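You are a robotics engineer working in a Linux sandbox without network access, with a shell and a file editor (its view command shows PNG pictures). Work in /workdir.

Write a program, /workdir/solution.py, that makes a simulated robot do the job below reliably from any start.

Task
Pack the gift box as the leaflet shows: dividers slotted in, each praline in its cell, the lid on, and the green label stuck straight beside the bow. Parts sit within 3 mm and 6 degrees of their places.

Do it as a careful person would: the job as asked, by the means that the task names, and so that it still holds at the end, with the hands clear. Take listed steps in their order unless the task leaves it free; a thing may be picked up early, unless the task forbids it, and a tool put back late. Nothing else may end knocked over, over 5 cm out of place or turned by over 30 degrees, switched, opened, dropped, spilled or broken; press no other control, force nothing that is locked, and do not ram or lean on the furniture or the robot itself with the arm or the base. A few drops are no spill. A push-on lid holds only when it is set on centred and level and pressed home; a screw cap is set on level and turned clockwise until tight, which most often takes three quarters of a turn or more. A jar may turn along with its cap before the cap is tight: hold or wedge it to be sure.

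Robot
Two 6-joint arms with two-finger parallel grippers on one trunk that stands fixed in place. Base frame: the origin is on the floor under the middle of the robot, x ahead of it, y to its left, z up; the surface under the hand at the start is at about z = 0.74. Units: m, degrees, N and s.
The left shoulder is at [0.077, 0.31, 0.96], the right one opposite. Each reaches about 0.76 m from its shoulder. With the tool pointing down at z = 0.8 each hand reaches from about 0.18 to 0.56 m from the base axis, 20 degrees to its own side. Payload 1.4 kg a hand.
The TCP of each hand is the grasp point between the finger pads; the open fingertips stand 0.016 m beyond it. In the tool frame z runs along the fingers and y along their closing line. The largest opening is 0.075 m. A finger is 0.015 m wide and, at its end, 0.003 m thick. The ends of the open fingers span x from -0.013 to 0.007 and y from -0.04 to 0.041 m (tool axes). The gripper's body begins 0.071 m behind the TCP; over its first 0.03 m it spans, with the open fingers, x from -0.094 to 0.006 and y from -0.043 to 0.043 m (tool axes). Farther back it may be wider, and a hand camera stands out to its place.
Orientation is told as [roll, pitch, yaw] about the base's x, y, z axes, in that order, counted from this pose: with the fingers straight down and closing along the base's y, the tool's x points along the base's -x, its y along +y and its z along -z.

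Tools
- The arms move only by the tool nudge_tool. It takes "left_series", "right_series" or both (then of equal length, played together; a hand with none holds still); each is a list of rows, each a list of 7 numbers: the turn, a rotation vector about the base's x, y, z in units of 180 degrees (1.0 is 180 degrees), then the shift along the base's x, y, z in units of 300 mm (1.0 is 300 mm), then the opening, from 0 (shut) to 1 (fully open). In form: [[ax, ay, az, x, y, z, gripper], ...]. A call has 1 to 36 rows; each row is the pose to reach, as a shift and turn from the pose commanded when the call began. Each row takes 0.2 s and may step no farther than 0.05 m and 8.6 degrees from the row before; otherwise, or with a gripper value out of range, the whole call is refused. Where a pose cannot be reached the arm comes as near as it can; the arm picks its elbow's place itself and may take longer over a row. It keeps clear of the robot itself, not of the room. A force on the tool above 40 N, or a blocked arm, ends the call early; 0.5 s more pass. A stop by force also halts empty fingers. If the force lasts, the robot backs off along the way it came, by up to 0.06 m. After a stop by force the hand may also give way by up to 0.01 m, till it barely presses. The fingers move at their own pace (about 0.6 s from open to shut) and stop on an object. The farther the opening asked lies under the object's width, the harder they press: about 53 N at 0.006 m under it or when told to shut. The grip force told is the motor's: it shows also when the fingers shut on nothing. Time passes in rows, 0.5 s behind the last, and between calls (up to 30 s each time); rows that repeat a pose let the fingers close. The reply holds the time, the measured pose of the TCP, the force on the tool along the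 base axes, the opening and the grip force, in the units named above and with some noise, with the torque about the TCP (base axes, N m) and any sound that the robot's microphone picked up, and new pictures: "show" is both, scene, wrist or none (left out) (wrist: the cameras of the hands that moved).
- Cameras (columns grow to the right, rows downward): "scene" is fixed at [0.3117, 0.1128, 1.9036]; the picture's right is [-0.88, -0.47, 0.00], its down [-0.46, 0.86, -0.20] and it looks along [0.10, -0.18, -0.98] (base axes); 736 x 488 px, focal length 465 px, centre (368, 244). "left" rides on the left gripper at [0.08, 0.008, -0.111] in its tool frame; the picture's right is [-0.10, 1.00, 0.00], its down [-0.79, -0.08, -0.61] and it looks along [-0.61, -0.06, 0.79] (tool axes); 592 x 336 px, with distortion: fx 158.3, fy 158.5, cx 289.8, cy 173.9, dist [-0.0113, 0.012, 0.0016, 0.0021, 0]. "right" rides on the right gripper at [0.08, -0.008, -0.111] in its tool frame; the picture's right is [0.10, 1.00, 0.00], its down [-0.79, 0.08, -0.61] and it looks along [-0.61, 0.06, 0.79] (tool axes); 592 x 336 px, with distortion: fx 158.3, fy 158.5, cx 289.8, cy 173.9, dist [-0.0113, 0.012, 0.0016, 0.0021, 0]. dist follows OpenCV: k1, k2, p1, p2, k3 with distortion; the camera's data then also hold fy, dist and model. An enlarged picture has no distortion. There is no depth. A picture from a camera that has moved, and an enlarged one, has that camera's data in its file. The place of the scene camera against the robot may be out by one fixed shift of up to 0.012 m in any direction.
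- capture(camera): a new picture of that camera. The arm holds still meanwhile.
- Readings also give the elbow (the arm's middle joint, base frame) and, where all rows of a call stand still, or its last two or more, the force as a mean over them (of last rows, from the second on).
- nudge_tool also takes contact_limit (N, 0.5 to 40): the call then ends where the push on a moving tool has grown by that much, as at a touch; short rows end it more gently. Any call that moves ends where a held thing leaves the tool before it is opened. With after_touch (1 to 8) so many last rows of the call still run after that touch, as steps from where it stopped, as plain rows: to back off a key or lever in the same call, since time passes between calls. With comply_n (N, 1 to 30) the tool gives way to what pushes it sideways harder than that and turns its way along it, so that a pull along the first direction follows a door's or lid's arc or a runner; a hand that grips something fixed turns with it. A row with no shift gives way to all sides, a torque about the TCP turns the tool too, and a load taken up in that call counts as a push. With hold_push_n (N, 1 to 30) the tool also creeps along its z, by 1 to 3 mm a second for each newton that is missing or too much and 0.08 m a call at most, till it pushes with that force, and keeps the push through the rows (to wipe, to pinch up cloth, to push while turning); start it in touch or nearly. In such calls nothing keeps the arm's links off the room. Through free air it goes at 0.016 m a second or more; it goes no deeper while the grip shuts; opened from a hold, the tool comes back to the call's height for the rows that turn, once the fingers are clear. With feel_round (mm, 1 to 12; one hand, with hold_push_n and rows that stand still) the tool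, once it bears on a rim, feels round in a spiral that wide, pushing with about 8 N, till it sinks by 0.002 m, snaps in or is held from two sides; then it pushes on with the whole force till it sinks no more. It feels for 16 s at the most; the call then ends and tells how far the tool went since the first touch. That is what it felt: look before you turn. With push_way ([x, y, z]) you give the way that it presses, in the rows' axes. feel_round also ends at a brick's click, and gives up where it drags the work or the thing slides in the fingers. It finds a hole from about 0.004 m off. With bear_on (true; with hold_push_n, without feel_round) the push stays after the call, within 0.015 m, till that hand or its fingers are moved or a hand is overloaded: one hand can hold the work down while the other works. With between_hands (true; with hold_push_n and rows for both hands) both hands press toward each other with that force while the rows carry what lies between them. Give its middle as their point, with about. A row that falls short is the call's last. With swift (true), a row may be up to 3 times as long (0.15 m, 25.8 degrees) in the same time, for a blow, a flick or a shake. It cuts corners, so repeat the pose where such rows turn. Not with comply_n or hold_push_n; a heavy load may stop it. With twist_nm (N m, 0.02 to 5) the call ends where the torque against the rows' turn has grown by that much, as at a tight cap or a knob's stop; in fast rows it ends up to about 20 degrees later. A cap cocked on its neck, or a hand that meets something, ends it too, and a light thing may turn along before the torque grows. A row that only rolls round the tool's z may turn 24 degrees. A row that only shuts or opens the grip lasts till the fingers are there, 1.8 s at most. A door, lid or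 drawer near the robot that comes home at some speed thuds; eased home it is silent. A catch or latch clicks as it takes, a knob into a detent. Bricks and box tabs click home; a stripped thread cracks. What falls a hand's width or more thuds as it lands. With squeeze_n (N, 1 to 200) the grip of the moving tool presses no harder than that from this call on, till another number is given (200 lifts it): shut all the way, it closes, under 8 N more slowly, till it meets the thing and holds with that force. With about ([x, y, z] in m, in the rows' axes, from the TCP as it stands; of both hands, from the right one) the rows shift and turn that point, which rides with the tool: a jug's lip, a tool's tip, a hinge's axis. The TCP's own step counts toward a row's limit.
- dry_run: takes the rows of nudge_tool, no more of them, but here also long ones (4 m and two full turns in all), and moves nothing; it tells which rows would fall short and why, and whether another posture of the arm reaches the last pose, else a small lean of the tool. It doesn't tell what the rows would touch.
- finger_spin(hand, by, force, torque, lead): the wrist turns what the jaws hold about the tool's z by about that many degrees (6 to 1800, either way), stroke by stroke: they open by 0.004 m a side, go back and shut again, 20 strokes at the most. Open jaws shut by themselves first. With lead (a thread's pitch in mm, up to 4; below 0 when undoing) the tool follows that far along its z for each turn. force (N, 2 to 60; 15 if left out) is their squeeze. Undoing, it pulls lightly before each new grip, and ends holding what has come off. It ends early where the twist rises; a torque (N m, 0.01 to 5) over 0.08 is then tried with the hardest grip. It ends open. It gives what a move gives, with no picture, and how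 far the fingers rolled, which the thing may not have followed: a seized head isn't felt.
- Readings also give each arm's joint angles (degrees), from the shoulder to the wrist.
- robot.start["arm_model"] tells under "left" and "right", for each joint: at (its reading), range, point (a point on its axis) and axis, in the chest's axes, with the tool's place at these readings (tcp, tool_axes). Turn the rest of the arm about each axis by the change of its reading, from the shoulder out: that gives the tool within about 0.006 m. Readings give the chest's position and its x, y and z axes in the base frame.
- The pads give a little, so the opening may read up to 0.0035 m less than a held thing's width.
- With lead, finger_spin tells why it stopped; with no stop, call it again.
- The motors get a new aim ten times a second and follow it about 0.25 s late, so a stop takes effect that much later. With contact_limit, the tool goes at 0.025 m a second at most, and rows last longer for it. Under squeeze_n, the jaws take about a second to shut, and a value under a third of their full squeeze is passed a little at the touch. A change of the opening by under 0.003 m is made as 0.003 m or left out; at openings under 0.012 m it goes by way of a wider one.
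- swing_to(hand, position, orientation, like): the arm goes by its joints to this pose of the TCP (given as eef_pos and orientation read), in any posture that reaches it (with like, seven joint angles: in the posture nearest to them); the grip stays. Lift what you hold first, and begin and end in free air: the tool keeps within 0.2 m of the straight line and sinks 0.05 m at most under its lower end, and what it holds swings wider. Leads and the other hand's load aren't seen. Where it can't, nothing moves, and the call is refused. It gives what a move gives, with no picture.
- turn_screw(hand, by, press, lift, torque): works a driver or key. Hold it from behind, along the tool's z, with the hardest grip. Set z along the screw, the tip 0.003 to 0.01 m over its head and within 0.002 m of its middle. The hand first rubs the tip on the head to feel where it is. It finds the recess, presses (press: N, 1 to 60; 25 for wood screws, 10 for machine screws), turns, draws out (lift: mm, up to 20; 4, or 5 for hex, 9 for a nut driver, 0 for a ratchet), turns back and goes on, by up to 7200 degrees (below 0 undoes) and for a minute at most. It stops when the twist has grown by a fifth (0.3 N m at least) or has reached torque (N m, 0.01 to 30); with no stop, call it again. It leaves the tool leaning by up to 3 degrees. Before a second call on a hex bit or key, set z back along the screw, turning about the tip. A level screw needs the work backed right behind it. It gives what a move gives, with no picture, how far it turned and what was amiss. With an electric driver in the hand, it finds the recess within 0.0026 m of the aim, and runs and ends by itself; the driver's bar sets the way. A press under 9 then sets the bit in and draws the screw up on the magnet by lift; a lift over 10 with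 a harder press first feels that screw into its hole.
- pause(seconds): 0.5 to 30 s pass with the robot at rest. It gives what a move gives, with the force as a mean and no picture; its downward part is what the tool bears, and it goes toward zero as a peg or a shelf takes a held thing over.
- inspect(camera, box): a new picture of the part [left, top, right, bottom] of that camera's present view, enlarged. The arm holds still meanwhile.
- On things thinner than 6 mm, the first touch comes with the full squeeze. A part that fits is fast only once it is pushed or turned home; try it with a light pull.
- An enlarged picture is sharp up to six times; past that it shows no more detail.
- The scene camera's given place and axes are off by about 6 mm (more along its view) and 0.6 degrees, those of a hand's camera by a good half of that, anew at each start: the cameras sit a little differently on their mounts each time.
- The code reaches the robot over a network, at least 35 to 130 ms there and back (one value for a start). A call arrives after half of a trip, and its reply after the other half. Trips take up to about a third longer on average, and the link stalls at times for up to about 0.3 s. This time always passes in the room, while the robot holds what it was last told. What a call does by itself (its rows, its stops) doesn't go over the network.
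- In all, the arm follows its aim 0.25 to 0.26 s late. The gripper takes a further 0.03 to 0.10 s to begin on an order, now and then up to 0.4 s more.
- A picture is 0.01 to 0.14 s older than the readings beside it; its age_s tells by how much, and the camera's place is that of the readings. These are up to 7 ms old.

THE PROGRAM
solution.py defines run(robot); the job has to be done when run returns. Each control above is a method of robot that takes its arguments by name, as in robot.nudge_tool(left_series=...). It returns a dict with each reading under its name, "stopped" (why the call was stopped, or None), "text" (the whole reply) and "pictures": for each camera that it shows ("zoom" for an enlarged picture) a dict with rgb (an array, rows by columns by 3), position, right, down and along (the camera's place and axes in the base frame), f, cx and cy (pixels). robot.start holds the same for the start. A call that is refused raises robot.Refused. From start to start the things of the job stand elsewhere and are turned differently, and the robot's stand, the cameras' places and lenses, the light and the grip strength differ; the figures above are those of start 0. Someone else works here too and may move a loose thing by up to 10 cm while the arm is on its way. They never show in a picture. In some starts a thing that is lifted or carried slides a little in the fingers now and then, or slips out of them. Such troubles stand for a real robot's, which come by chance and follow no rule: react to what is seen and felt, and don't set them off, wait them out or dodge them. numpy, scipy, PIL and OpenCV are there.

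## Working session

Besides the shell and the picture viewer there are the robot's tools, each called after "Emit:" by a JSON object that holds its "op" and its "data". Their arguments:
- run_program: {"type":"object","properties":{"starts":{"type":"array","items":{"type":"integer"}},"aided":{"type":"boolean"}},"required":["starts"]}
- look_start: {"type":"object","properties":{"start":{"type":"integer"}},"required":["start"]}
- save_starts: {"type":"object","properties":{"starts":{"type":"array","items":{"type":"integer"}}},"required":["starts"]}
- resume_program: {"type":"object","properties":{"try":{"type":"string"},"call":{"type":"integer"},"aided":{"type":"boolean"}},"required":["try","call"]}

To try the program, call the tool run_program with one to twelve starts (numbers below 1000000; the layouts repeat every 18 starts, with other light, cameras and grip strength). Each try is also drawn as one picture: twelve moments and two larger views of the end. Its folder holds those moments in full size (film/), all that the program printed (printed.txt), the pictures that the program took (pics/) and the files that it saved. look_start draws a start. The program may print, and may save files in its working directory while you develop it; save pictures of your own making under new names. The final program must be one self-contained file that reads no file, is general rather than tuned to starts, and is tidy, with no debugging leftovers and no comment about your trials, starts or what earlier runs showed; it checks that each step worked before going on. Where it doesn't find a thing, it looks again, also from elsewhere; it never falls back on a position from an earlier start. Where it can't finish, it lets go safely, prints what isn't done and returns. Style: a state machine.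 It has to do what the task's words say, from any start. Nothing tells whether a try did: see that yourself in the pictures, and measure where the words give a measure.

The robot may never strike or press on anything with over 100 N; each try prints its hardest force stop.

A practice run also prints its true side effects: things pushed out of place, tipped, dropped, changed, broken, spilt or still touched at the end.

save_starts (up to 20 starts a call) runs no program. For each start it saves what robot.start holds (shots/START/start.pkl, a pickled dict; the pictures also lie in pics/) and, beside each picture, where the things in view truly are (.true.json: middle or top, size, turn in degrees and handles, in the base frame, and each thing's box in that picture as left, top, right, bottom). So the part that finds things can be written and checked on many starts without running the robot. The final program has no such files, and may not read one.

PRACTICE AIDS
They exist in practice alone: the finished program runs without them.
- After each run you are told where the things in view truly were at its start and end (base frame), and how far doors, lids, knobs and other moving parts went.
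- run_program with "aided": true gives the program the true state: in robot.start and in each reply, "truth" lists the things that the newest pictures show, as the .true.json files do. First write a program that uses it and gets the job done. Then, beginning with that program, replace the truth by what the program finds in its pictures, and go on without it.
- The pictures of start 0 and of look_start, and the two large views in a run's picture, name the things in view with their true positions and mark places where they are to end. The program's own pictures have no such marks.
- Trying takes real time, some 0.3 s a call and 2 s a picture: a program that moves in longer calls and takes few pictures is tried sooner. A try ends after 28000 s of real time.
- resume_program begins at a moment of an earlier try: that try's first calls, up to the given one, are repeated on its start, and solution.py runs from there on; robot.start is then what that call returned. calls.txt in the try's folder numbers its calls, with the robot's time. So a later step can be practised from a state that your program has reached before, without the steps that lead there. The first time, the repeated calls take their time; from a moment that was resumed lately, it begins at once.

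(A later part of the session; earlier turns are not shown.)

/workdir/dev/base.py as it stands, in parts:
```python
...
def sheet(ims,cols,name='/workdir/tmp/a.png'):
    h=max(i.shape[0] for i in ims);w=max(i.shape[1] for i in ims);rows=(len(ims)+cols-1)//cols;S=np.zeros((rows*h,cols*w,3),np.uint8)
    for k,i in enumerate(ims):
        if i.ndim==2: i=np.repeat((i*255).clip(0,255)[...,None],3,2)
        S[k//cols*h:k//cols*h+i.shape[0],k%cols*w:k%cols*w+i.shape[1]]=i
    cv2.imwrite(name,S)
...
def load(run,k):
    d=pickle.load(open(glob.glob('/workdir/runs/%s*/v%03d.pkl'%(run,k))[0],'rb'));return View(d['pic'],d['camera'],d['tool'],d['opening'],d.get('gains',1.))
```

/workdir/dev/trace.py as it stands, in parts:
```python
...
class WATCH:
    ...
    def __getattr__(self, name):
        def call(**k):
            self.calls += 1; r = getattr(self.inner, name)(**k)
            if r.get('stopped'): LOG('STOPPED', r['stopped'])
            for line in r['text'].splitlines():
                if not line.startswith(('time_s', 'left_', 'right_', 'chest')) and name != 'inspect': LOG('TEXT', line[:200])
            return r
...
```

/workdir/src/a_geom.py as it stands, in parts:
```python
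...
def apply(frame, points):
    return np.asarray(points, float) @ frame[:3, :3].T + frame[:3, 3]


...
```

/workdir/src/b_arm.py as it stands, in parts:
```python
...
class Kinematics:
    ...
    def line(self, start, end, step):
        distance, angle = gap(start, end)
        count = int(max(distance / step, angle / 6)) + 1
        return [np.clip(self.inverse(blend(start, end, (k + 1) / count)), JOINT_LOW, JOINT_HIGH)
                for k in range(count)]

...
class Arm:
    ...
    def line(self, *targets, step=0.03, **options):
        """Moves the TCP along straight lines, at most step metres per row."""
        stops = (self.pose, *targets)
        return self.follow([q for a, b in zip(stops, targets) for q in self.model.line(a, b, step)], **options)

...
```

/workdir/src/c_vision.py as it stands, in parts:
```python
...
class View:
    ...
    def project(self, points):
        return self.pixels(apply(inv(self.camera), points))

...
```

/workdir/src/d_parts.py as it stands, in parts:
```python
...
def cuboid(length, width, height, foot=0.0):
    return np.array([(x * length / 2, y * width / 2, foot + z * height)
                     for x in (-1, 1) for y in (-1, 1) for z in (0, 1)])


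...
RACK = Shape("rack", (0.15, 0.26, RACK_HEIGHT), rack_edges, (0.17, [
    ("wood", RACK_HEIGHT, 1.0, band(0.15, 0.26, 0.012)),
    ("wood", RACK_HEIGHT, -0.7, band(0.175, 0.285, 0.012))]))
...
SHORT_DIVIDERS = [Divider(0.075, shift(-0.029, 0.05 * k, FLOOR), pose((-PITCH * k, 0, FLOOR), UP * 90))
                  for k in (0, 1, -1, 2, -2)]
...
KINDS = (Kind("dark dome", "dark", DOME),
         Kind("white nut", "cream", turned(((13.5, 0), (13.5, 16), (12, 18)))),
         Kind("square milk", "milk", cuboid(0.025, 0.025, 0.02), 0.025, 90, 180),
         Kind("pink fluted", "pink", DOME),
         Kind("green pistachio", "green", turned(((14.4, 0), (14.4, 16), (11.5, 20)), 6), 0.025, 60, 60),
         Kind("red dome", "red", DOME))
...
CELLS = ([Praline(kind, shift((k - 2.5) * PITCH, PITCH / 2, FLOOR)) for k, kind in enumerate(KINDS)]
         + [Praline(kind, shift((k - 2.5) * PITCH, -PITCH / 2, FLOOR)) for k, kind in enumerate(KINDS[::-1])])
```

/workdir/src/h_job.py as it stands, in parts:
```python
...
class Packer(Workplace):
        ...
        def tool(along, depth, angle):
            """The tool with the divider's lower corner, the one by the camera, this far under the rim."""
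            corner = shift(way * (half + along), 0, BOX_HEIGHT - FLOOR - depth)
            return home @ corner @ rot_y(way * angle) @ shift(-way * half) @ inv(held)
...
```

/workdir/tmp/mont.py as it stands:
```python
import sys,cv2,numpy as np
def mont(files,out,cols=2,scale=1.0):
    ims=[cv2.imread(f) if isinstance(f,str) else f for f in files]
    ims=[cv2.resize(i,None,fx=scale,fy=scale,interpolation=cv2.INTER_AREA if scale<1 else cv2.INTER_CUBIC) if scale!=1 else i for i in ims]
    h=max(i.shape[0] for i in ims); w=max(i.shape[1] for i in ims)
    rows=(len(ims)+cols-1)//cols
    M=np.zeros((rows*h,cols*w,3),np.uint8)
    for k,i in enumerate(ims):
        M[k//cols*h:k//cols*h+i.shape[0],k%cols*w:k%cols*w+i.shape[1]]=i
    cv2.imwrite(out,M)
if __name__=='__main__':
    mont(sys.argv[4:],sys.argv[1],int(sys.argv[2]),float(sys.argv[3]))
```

Emit:
{"op": "run_program", "data": {"starts": [8]}}

```text
start 8: the program ran to its end; ended at 294 s after 150 calls; force stops 0; side effects: none; picture: runs/018_start8/film.png
truly, at the start (base frame, m): praline box middle [0.39, -0.141, 0.756], turned 58.0 degrees; long divider middle [0.587, -0.408, 0.752], turned -60.0 degrees; short divider middle [0.464, -0.364, 0.752], turned 30.0 degrees; short divider middle [0.49, -0.407, 0.752], turned 30.0 degrees; short divider middle [0.515, -0.45, 0.752], turned 30.0 degrees; short divider middle [0.54, -0.493, 0.752], turned 30.0 degrees; short divider middle [0.566, -0.536, 0.752], turned 30.0 degrees; dark dome praline middle [0.488, 0.151, 0.756], turned -90.0 degrees; dark dome praline middle [0.478, 0.096, 0.756], turned -87.0 degrees; white nut praline middle [0.666, 0.287, 0.749], turned 34.0 degrees; white nut praline middle [0.72, 0.213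, 0.749], turned 92.0 degrees; square milk praline middle [0.466, 0.283, 0.755], turned -40.0 degrees; square milk praline middle [0.41, 0.111, 0.75], turned -170.0 degrees; pink fluted praline middle [0.577, 0.156, 0.756], turned 22.0 degrees; pink fluted praline middle [0.545, 0.094, 0.756], turned -90.0 degrees; green pistachio praline middle [0.692, 0.114, 0.75], turned 154.0 degrees
truly, at the end (base frame, m): praline box middle [0.356, -0.163, 0.756], turned -28.0 degrees; long divider middle [0.358, -0.171, 0.759], turned -28.0 degrees; short divider middle [0.465, -0.364, 0.752], turned 31.0 degrees; short divider middle [0.392, -0.182, 0.772], turned 61.0 degrees; short divider middle [0.356, -0.163, 0.767], turned 61.0 degrees; short divider middle [0.541, -0.494, 0.752], turned 31.0 degrees; short divider middle [0.566, -0.536, 0.752], turned 31.0 degrees; dark dome praline middle [0.488, 0.151, 0.756], turned -90.0 degrees; dark dome praline middle [0.478, 0.096, 0.756], turned -87.0 degrees; white nut praline middle [0.72, 0.213, 0.749], turned 92.0 degrees; square milk praline middle [0.466, 0.283, 0.755], turned -40.0 degrees; square milk praline middle [0.41, 0.111, 0.75], turned -170.0 degrees; pink fluted praline middle [0.577, 0.156, 0.756], turned 22.0 degrees; pink fluted praline middle [0.545, 0.094, 0.756], turned -90.0 degrees; green pistachio praline middle [0.692, 0.114, 0.75], turned 154.0 degrees; green pistachio praline middle [0.627, 0.025, 0.75], turned -163.0 degrees
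```

```bash
cd /workdir; d=runs/018_start8; cat $d/log.txt | cut -c1-170; ls $d/s*.png | tr '\n' ' '
```

```text
[0] STATE start 0.0 0
[2] STATE calibrate_right 2.2 1
[3] TEXT right joints allow a turn about the tool's z of: [120.0, -120.0]
[4] TEXT right joints allow a turn about the tool's z of: [80.0, -160.0]
[6] TEXT right joints allow a turn about the tool's z of: [100.0, -150.0]
[7] mount 0.99 [-5.2, -3.0, 0.7, 0.3, -0.0, -0.1]
[8] TEXT right joints allow a turn about the tool's z of: [120.0, -120.0]
[9] recognise box 0.83 0.56 [391.2, -131.5, 740.8, 0.9, -1.8, 57.9]
[10] TEXT right joints allow a turn about the tool's z of: [120.0, -120.0]
[11] recognise box 0.97 0.78 [390.7, -132.9, 741.8, 1.3, -1.8, 57.9]
[12] TEXT right joints allow a turn about the tool's z of: [70.0, -180.0]
[13] recognise box 1.17 0.72 [391.2, -132.8, 742.6, 0.8, -1.9, 58.6]
[14] TEXT right joints allow a turn about the tool's z of: [180.0, -60.0]
[15] recognise box 0.76 0.60 [390.1, -133.6, 741.0, 1.5, -1.3, 57.8]
[16] TEXT right joints allow a turn about the tool's z of: [170.0, -90.0]
[17] recognise box 0.93 0.64 [389.6, -133.0, 743.2, 1.0, -1.6, 58.5]
[18] TEXT right joints allow a turn about the tool's z of: [80.0, -160.0]
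[19] recognise box 1.07 0.76 [390.5, -134.1, 741.0, 1.0, -1.7, 57.6]
[19] calibrated right [0.   0.93 0.39 0.22 1.24 0.1 ] [389.0, -138.7, 740.0, 0.0, 0.0, 57.7] 0.8
[19] STATE survey_near 57.4 50
[20] TEXT right joints allow a turn about the tool's z of: [120.0, -120.0]
[21] recognise rack 0.75 0.98 [538.5, -431.7, 736.1, 0.1, 0.5, 29.9]
[22] TEXT right joints allow a turn about the tool's z of: [120.0, -120.0]
[23] recognise lid 0.91 0.02 [439.7, -70.3, 740.6, -0.1, 0.0, 22.2]
[24] TEXT right joints allow a turn about the tool's z of: [120.0, -120.0]
[25] recognise lid 0.90 0.73 [636.1, -134.4, 738.0, -0.4, 0.2, -82.8]
[26] TEXT right joints allow a turn about the tool's z of: [120.0, -120.0]
[28] TEXT right joints allow a turn about the tool's z of: [120.0, -120.0]
[29] [('s', [410.1, 110.2]), ('d', [475.0, 91.4]), ('g', [622.7, 21.3]), ('g', [686.4, 107.5]), ('p', [578.9, 154.4]), ('p', [546.1, 93.4]), ('s', [471.4, 287.7]), ('r', 
[29] STATE set_box 97.8 90
[30] TEXT right joints allow a turn about the tool's z of: [160.0, -80.0]
[31] measure box 0.70 [386.5, -138.3, 739.2, 1.4, 0.9, 57.7]
[32] TEXT right joints allow a turn about the tool's z of: [160.0, -80.0]
[33] TEXT right joints allow a turn about the tool's z of: [160.0, -80.0]
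[34] TEXT right joints allow a turn about the tool's z of: [160.0, -80.0]
[35] TEXT right joints allow a turn about the tool's z of: [160.0, -80.0]
[36] TEXT right joints allow a turn about the tool's z of: [160.0, -80.0]
[37] TEXT right joints allow a turn about the tool's z of: [160.0, -80.0]
[37] pinch 0.0022
[38] TEXT right joints allow a turn about the tool's z of: [70.0, -170.0]
[39] measure box 0.84 [350.3, -159.8, 750.5, 0.1, 0.1, -29.9]
[40] TEXT right joints allow a turn about the tool's z of: [70.0, -170.0]
[41] TEXT right joints allow a turn about the tool's z of: [70.0, -170.0]
[42] TEXT right joints allow a turn about the tool's z of: [70.0, -170.0]
[43] measure box 0.85 [353.9, -159.4, 741.2, 0.6, -0.2, 150.5]
[43] STATE calibrate_left 122.7 105
[44] TEXT left joints allow a turn about the tool's z of: [120.0, -120.0]
[45] TEXT right joints allow a turn about the tool's z of: [120.0, -120.0]
[46] TEXT left joints allow a turn about the tool's z of: [160.0, -80.0]
[48] TEXT left joints allow a turn about the tool's z of: [150.0, -100.0]
[49] mount 1.00 [-4.1, -1.7, 1.1, -0.0, -0.0, 0.1]
[50] TEXT left joints allow a turn about the tool's z of: [120.0, -120.0]
[51] recognise box 0.84 0.61 [360.0, -179.0, 745.9, -3.8, 3.8, 148.6]
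[52] TEXT left joints allow a turn about the tool's z of: [70.0, -170.0]
[53] recognise box 0.84 0.74 [361.4, -183.3, 750.3, -2.4, 1.6, 147.4]
[54] TEXT left joints allow a turn about the tool's z of: [180.0, -60.0]
[55] recognise box 0.79 0.80 [357.2, -177.4, 749.2, -3.7, 1.3, 148.4]
[56] TEXT left joints allow a turn about the tool's z of: [160.0, -80.0]
[57] recognise box 0.80 0.55 [358.6, -176.1, 752.3, -4.7, 1.0, 149.0]
[58] TEXT left joints allow a turn about the tool's z of: [80.0, -160.0]
[59] recognise box 0.81 0.76 [358.7, -179.2, 748.7, -3.4, 2.2, 148.0]
[59] calibrated left [0.53 1.   0.82 1.28 0.2  2.72] [355.5, -161.5, 740.0, 0.0, 0.0, 150.5] 2.5
[59] STATE slot_divider 167.7 139
[59] divider 0.44 [23.6, -0.0, 25.5, 178.5, -0.0, -23.5] [0.0, 0.0, 4.0, 0.0, 0.0, 0.0]
[60] TEXT left joints allow a turn about the tool's z of: [120.0, -130.0]
[61] TEXT right joints allow a turn about the tool's z of: [70.0, -170.0]
[62] measure rack 0.61 [535.1, -430.4, 737.7, -0.4, 0.0, 30.5]
[63] TEXT right joints allow a turn about the tool's z of: [70.0, -170.0]
[64] TEXT right joints allow a turn about the tool's z of: [70.0, -170.0]
[65] TEXT right joints allow a turn about the tool's z of: [70.0, -170.0]
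[66] TEXT right joints allow a turn about the tool's z of: [70.0, -170.0]
[67] TEXT right joints allow a turn about the tool's z of: [70.0, -170.0]
[68] TEXT right joints allow a turn about the tool's z of: [70.0, -170.0]
[68] pinch 0.001
[69] measure rack 0.46 [534.0, -431.0, 737.4, 0.1, 0.2, 29.9]
[69] held [0.0, 1.0, -0.6, 0.0, -0.5, -0.4]
[70] TEXT right joints allow a turn about the tool's z of: [70.0, -170.0]
[71] TEXT right joints allow a turn about the tool's z of: [60.0, -180.0]
[72] measure box 0.51 [354.1, -159.8, 740.9, 0.3, -0.0, 150.7]
[72] STATE insert_divider 197.3 157
[73] TEXT right joints allow a turn about the tool's z of: [60.0, -190.0]
[74] TEXT right joints allow a turn about the tool's z of: [60.0, -190.0]
[75] TEXT right joints allow a turn about the tool's z of: [60.0, -190.0]
[76] TEXT right joints allow a turn about the tool's z of: [60.0, -190.0]
[78] measure box 0.53 [354.2, -160.2, 741.0, 0.3, -0.1, 150.6]
[79] TEXT right joints allow a turn about the tool's z of: [60.0, -190.0]
[79] [-0.4, -0.2, 0.1, -0.1, 0.1, -0.1] [-0.2, 0.2, 0.3]
[80] TEXT taken
[82] TEXT right joints allow a turn about the tool's z of: [60.0, -190.0]
[82] [-0.7, -0.5, 0.7, -0.1, 0.2, 0.1] [0.4, 1.0, -0.2]
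[84] TEXT right joints allow a turn about the tool's z of: [60.0, -190.0]
[84] [2.0, 1.0, -2.4, 0.1, -0.6, -0.0] [-1.6, -0.1, 1.0]
[86] TEXT right joints allow a turn about the tool's z of: [60.0, -190.0]
[86] [0.4, 1.1, -1.3, 0.0, -0.4, -0.0] [-1.2, -1.8, 1.7]
[88] TEXT right joints allow a turn about the tool's z of: [60.0, -180.0]
[88] [1.1, 1.7, -10.6, 0.1, -0.3, -0.2] [-3.3, -1.4, 11.2]
[90] TEXT right joints allow a turn about the tool's z of: [60.0, -180.0]
[91] TEXT right joints allow a turn about the tool's z of: [60.0, -180.0]
[92] measure box 0.55 [354.9, -159.6, 741.0, 0.3, 0.0, 150.7]
[92] STATE slot_divider 217.6 178
[92] divider 0.11 [12.0, 0.0, 24.5, 0.0, 180.0, 0.0] [0.0, 0.0, 4.0, 0.0, 0.0, -90.0]
[93] TEXT right joints allow a turn about the tool's z of: [170.0, -70.0]
[94] measure rack 0.75 [536.6, -433.3, 736.5, 0.5, 1.2, 30.4]
[95] TEXT right joints allow a turn about the tool's z of: [170.0, -70.0]
[96] TEXT right joints allow a turn about the tool's z of: [170.0, -70.0]
[97] TEXT right joints allow a turn about the tool's z of: [170.0, -70.0]
[98] TEXT right joints allow a turn about the tool's z of: [170.0, -70.0]
[99] TEXT right joints allow a turn about the tool's z of: [170.0, -70.0]
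[100] TEXT right joints allow a turn about the tool's z of: [170.0, -70.0]
[101] TEXT right joints allow a turn about the tool's z of: [170.0, -70.0]
[102] TEXT right joints allow a turn about the tool's z of: [170.0, -70.0]
[102] pinch 0.0012
[103] measure rack 0.74 [536.2, -434.7, 736.5, 0.6, 1.0, 30.1]
[103] held [-0.9, -0.8, 1.1, 0.1, -0.2, -0.2]
[104] TEXT right joints allow a turn about the tool's z of: [170.0, -70.0]
[105] TEXT right joints allow a turn about the tool's z of: [150.0, -90.0]
[106] measure box 0.80 [354.0, -161.3, 741.0, 0.5, -0.2, 150.4]
[106] STATE insert_divider 243.5 194
[107] TEXT right joints allow a turn about the tool's z of: [160.0, -80.0]
[108] TEXT right joints allow a turn about the tool's z of: [160.0, -80.0]
[110] measure box 0.82 [353.9, -160.0, 740.7, 0.6, -0.5, 150.6]
[111] TEXT right joints allow a turn about the tool's z of: [160.0, -80.0]
[111] [0.7, -0.0, 0.5, -0.1, -0.2, -0.0] [0.3, 0.4, -1.1]
[113] TEXT right joints allow a turn about the tool's z of: [160.0, -80.0]
[113] [-1.7, 1.4, -0.4, 0.1, 0.1, -0.3] [0.9, -0.1, -0.4]
[115] TEXT right joints allow a turn about the tool's z of: [160.0, -80.0]
[115] [0.2, -1.2, 0.3, 0.0, -0.0, 0.2] [-0.9, -0.7, -1.2]
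[117] TEXT right joints allow a turn about the tool's z of: [150.0, -90.0]
[117] [0.2, 0.0, -1.6, 0.3, -0.0, -0.1] [-0.1, -0.2, -0.8]
[119] TEXT right joints allow a turn about the tool's z of: [150.0, -90.0]
[119] [0.7, 0.9, -13.3, 0.4, -0.0, 0.1] [-1.7, -1.0, 9.1]
[121] TEXT right joints allow a turn about the tool's z of: [160.0, -90.0]
[122] TEXT right joints allow a turn about the tool's z of: [150.0, -90.0]
[123] measure box 0.75 [353.3, -161.3, 740.7, 0.5, -0.3, 151.1]
[123] STATE slot_divider 260.8 213
[123] divider 0.0 [12.0, 0.0, 24.5, 0.0, 180.0, 0.0] [-39.0, 0.0, 4.0, 0.0, 0.0, -90.0]
[124] TEXT right joints allow a turn about the tool's z of: [160.0, -70.0]
[125] measure rack 0.73 [535.5, -433.0, 736.7, 0.6, 1.3, 30.4]
[126] TEXT right joints allow a turn about the tool's z of: [160.0, -70.0]
[127] TEXT right joints allow a turn about the tool's z of: [160.0, -70.0]
[127] pinch 0.0012
[128] measure rack 0.73 [535.7, -434.8, 736.7, 0.5, 1.3, 30.4]
[128] held [-0.3, -1.6, -0.3, -0.1, 0.1, 0.2]
[129] TEXT right joints allow a turn about the tool's z of: [160.0, -70.0]
[130] TEXT right joints allow a turn about the tool's z of: [160.0, -80.0]
[131] measure box 0.79 [353.6, -162.1, 741.2, 0.5, -0.3, 150.9]
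[131] STATE insert_divider 274.1 223
[132] TEXT right joints allow a turn about the tool's z of: [160.0, -80.0]
[133] TEXT right joints allow a turn about the tool's z of: [160.0, -80.0]
[134] TEXT right joints allow a turn about the tool's z of: [160.0, -80.0]
[135] TEXT right joints allow a turn about the tool's z of: [160.0, -80.0]
[137] measure box 0.83 [353.7, -161.0, 740.7, 0.7, -0.6, 151.0]
[138] TEXT right joints allow a turn about the tool's z of: [160.0, -80.0]
[138] [0.5, -0.4, 1.5, -0.2, -0.3, -0.1] [1.2, 0.3, -0.9]
[140] TEXT right joints allow a turn about the tool's z of: [160.0, -80.0]
[140] [-0.5, 1.2, -0.0, 0.4, 0.2, -0.4] [0.1, 0.0, -0.8]
[142] TEXT right joints allow a turn about the tool's z of: [160.0, -80.0]
[142] [-0.7, 2.1, -4.8, 0.2, 0.0, 0.1] [0.9, -0.6, 1.8]
[144] TEXT right joints allow a turn about the tool's z of: [160.0, -80.0]
[144] [0.8, 2.8, -8.5, 0.7, -0.5, 0.1] [-0.2, 0.3, 4.3]
[146] TEXT right joints allow a turn about the tool's z of: [160.0, -80.0]
[146] [0.2, 2.9, -18.8, 0.7, -0.4, 0.1] [-0.8, 0.3, 10.9]
[148] TEXT right joints allow a turn about the tool's z of: [160.0, -80.0]
[149] TEXT right joints allow a turn about the tool's z of: [160.0, -80.0]
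[150] measure box 0.77 [352.8, -161.6, 740.7, 0.6, -0.4, 150.9]
runs/018_start8/s081.png runs/018_start8/s083.png runs/018_start8/s085.png runs/018_start8/s087.png runs/018_start8/s089.png runs/018_start8/s112.png runs/018_start8/s114.png runs/018_start8/s116.png runs/018_start8/s118.png runs/018_start8/s120.png runs/018_start8/s139.png runs/018_start8/s141.png runs/018_start8/s143.png runs/018_start8/s145.png runs/018_start8/s147.png 
```

```bash
cd /workdir; sed -i "s/'right_', 'chest'))/'right_', 'chest', 'left joints allow', 'right joints allow', 'taken'))/" dev/trace.py; d=runs/018_start8; python3 tmp/mont.py tmp/a.png 3 0.8 $d/s081.png $d/s087.png $d/s089.png $d/s112.png $d/s118.png $d/s120.png $d/s139.png $d/s143.png $d/s147.png
```

```text
(no output)
```

View /workdir/tmp/a.png

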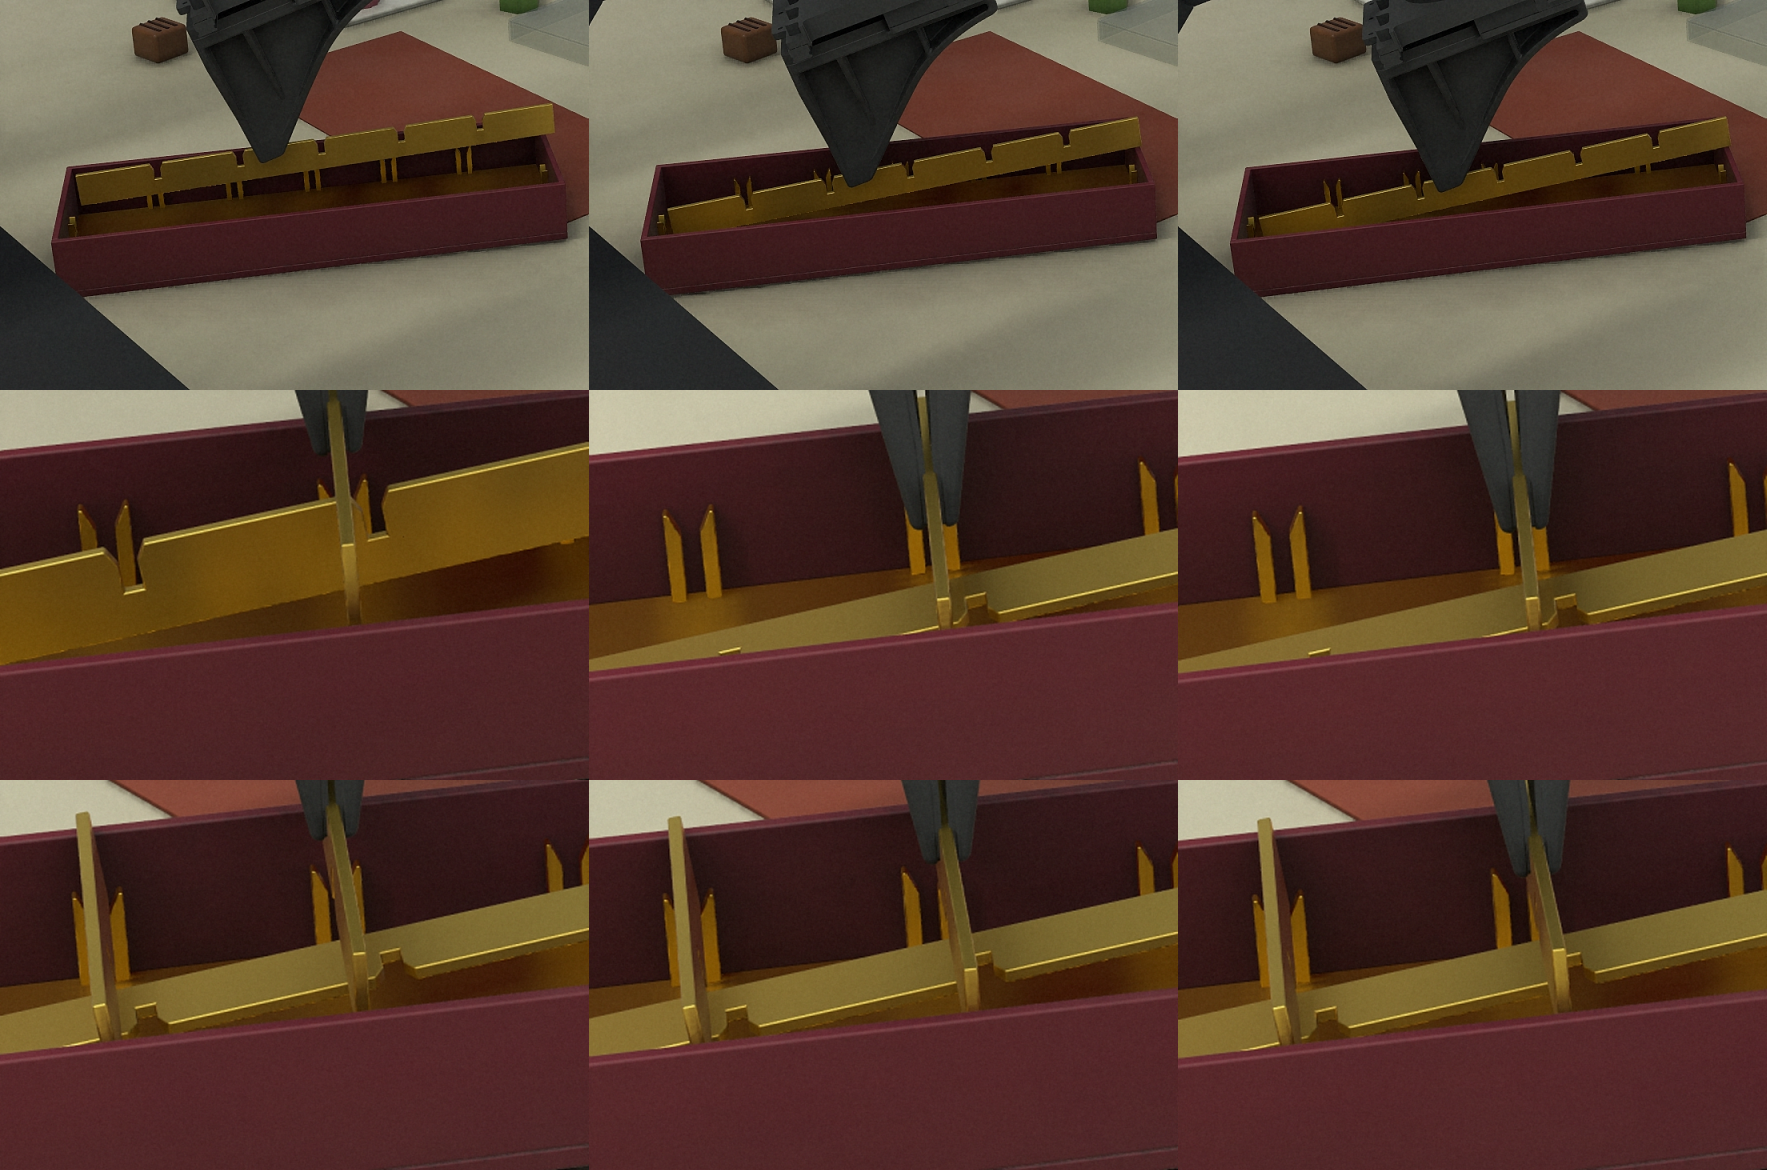

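```bash
cd /workdir; cat >> dev/base.py <<'EOF'
def ck(run,n):
    class R: calls=0
    fixed={k:v for k,v in globals().items() if isinstance(v,(Shape,Divider)) or isinstance(v,type)}
    fixed.update({'K%d'%i:v for i,v in enumerate(KINDS)});fixed.update({'C%d'%i:v for i,v in enumerate(CELLS)});fixed.update({'S%d'%i:v for i,v in enumerate(SHORT_DIVIDERS)});fixed['robot']=R()
    class U(pickle.Unpickler):
        def persistent_load(self,k): return fixed[k]
    return U(open(glob.glob('/workdir/runs/%s*/ck%03d.pkl'%(run,n))[0],'rb')).load()[0]
def img(v,k=1,gain=1): return cv2.resize((v.rgb[:,:,::-1]*gain).clip(0,255).astype(np.uint8),None,fx=k,fy=k,interpolation=cv2.INTER_CUBIC)
def wire(im,v,T,size,col=(255,255,0),k=1):
    c=cuboid(*size);p=((v.project(apply(T,c))+.5)*k-.5)*16
    for i in range(8):
        for b in (1,2,4):
            if not i&b: cv2.line(im,tuple(int(x) for x in p[i]),tuple(int(x) for x in p[i|b]),col,1,cv2.LINE_AA,4)
    return im
EOF
cat > tmp/c.py <<'EOF'
exec(open('/workdir/dev/base.py').read())
j=ck('018',72);d,held,place=j.job;ims=[]
v=load('018',69);ims.append(wire(img(v,1.5),v,v.tool@held,d.size,k=1.5));wire(ims[-1],v,j.known[RACK],RACK.size,k=1.5)
v=load('018',62);ims.append(cv2.resize(cv2.imread(glob.glob('/workdir/runs/018*/t069*')[0]),None,fx=1.5,fy=1.5))
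v=load('018',77);ims.append(img(v,1.5));ims.append(wire(img(v,1.5),v,v.tool@held,d.size,k=1.5))
j=ck('018',106);d,held,place=j.job
v=load('018',109);ims.append(img(v,1.5));ims.append(wire(img(v,1.5),v,v.tool@held,d.size,k=1.5))
sheet(ims,2)
EOF
python3 tmp/c.py
```

```text
(no output)
```

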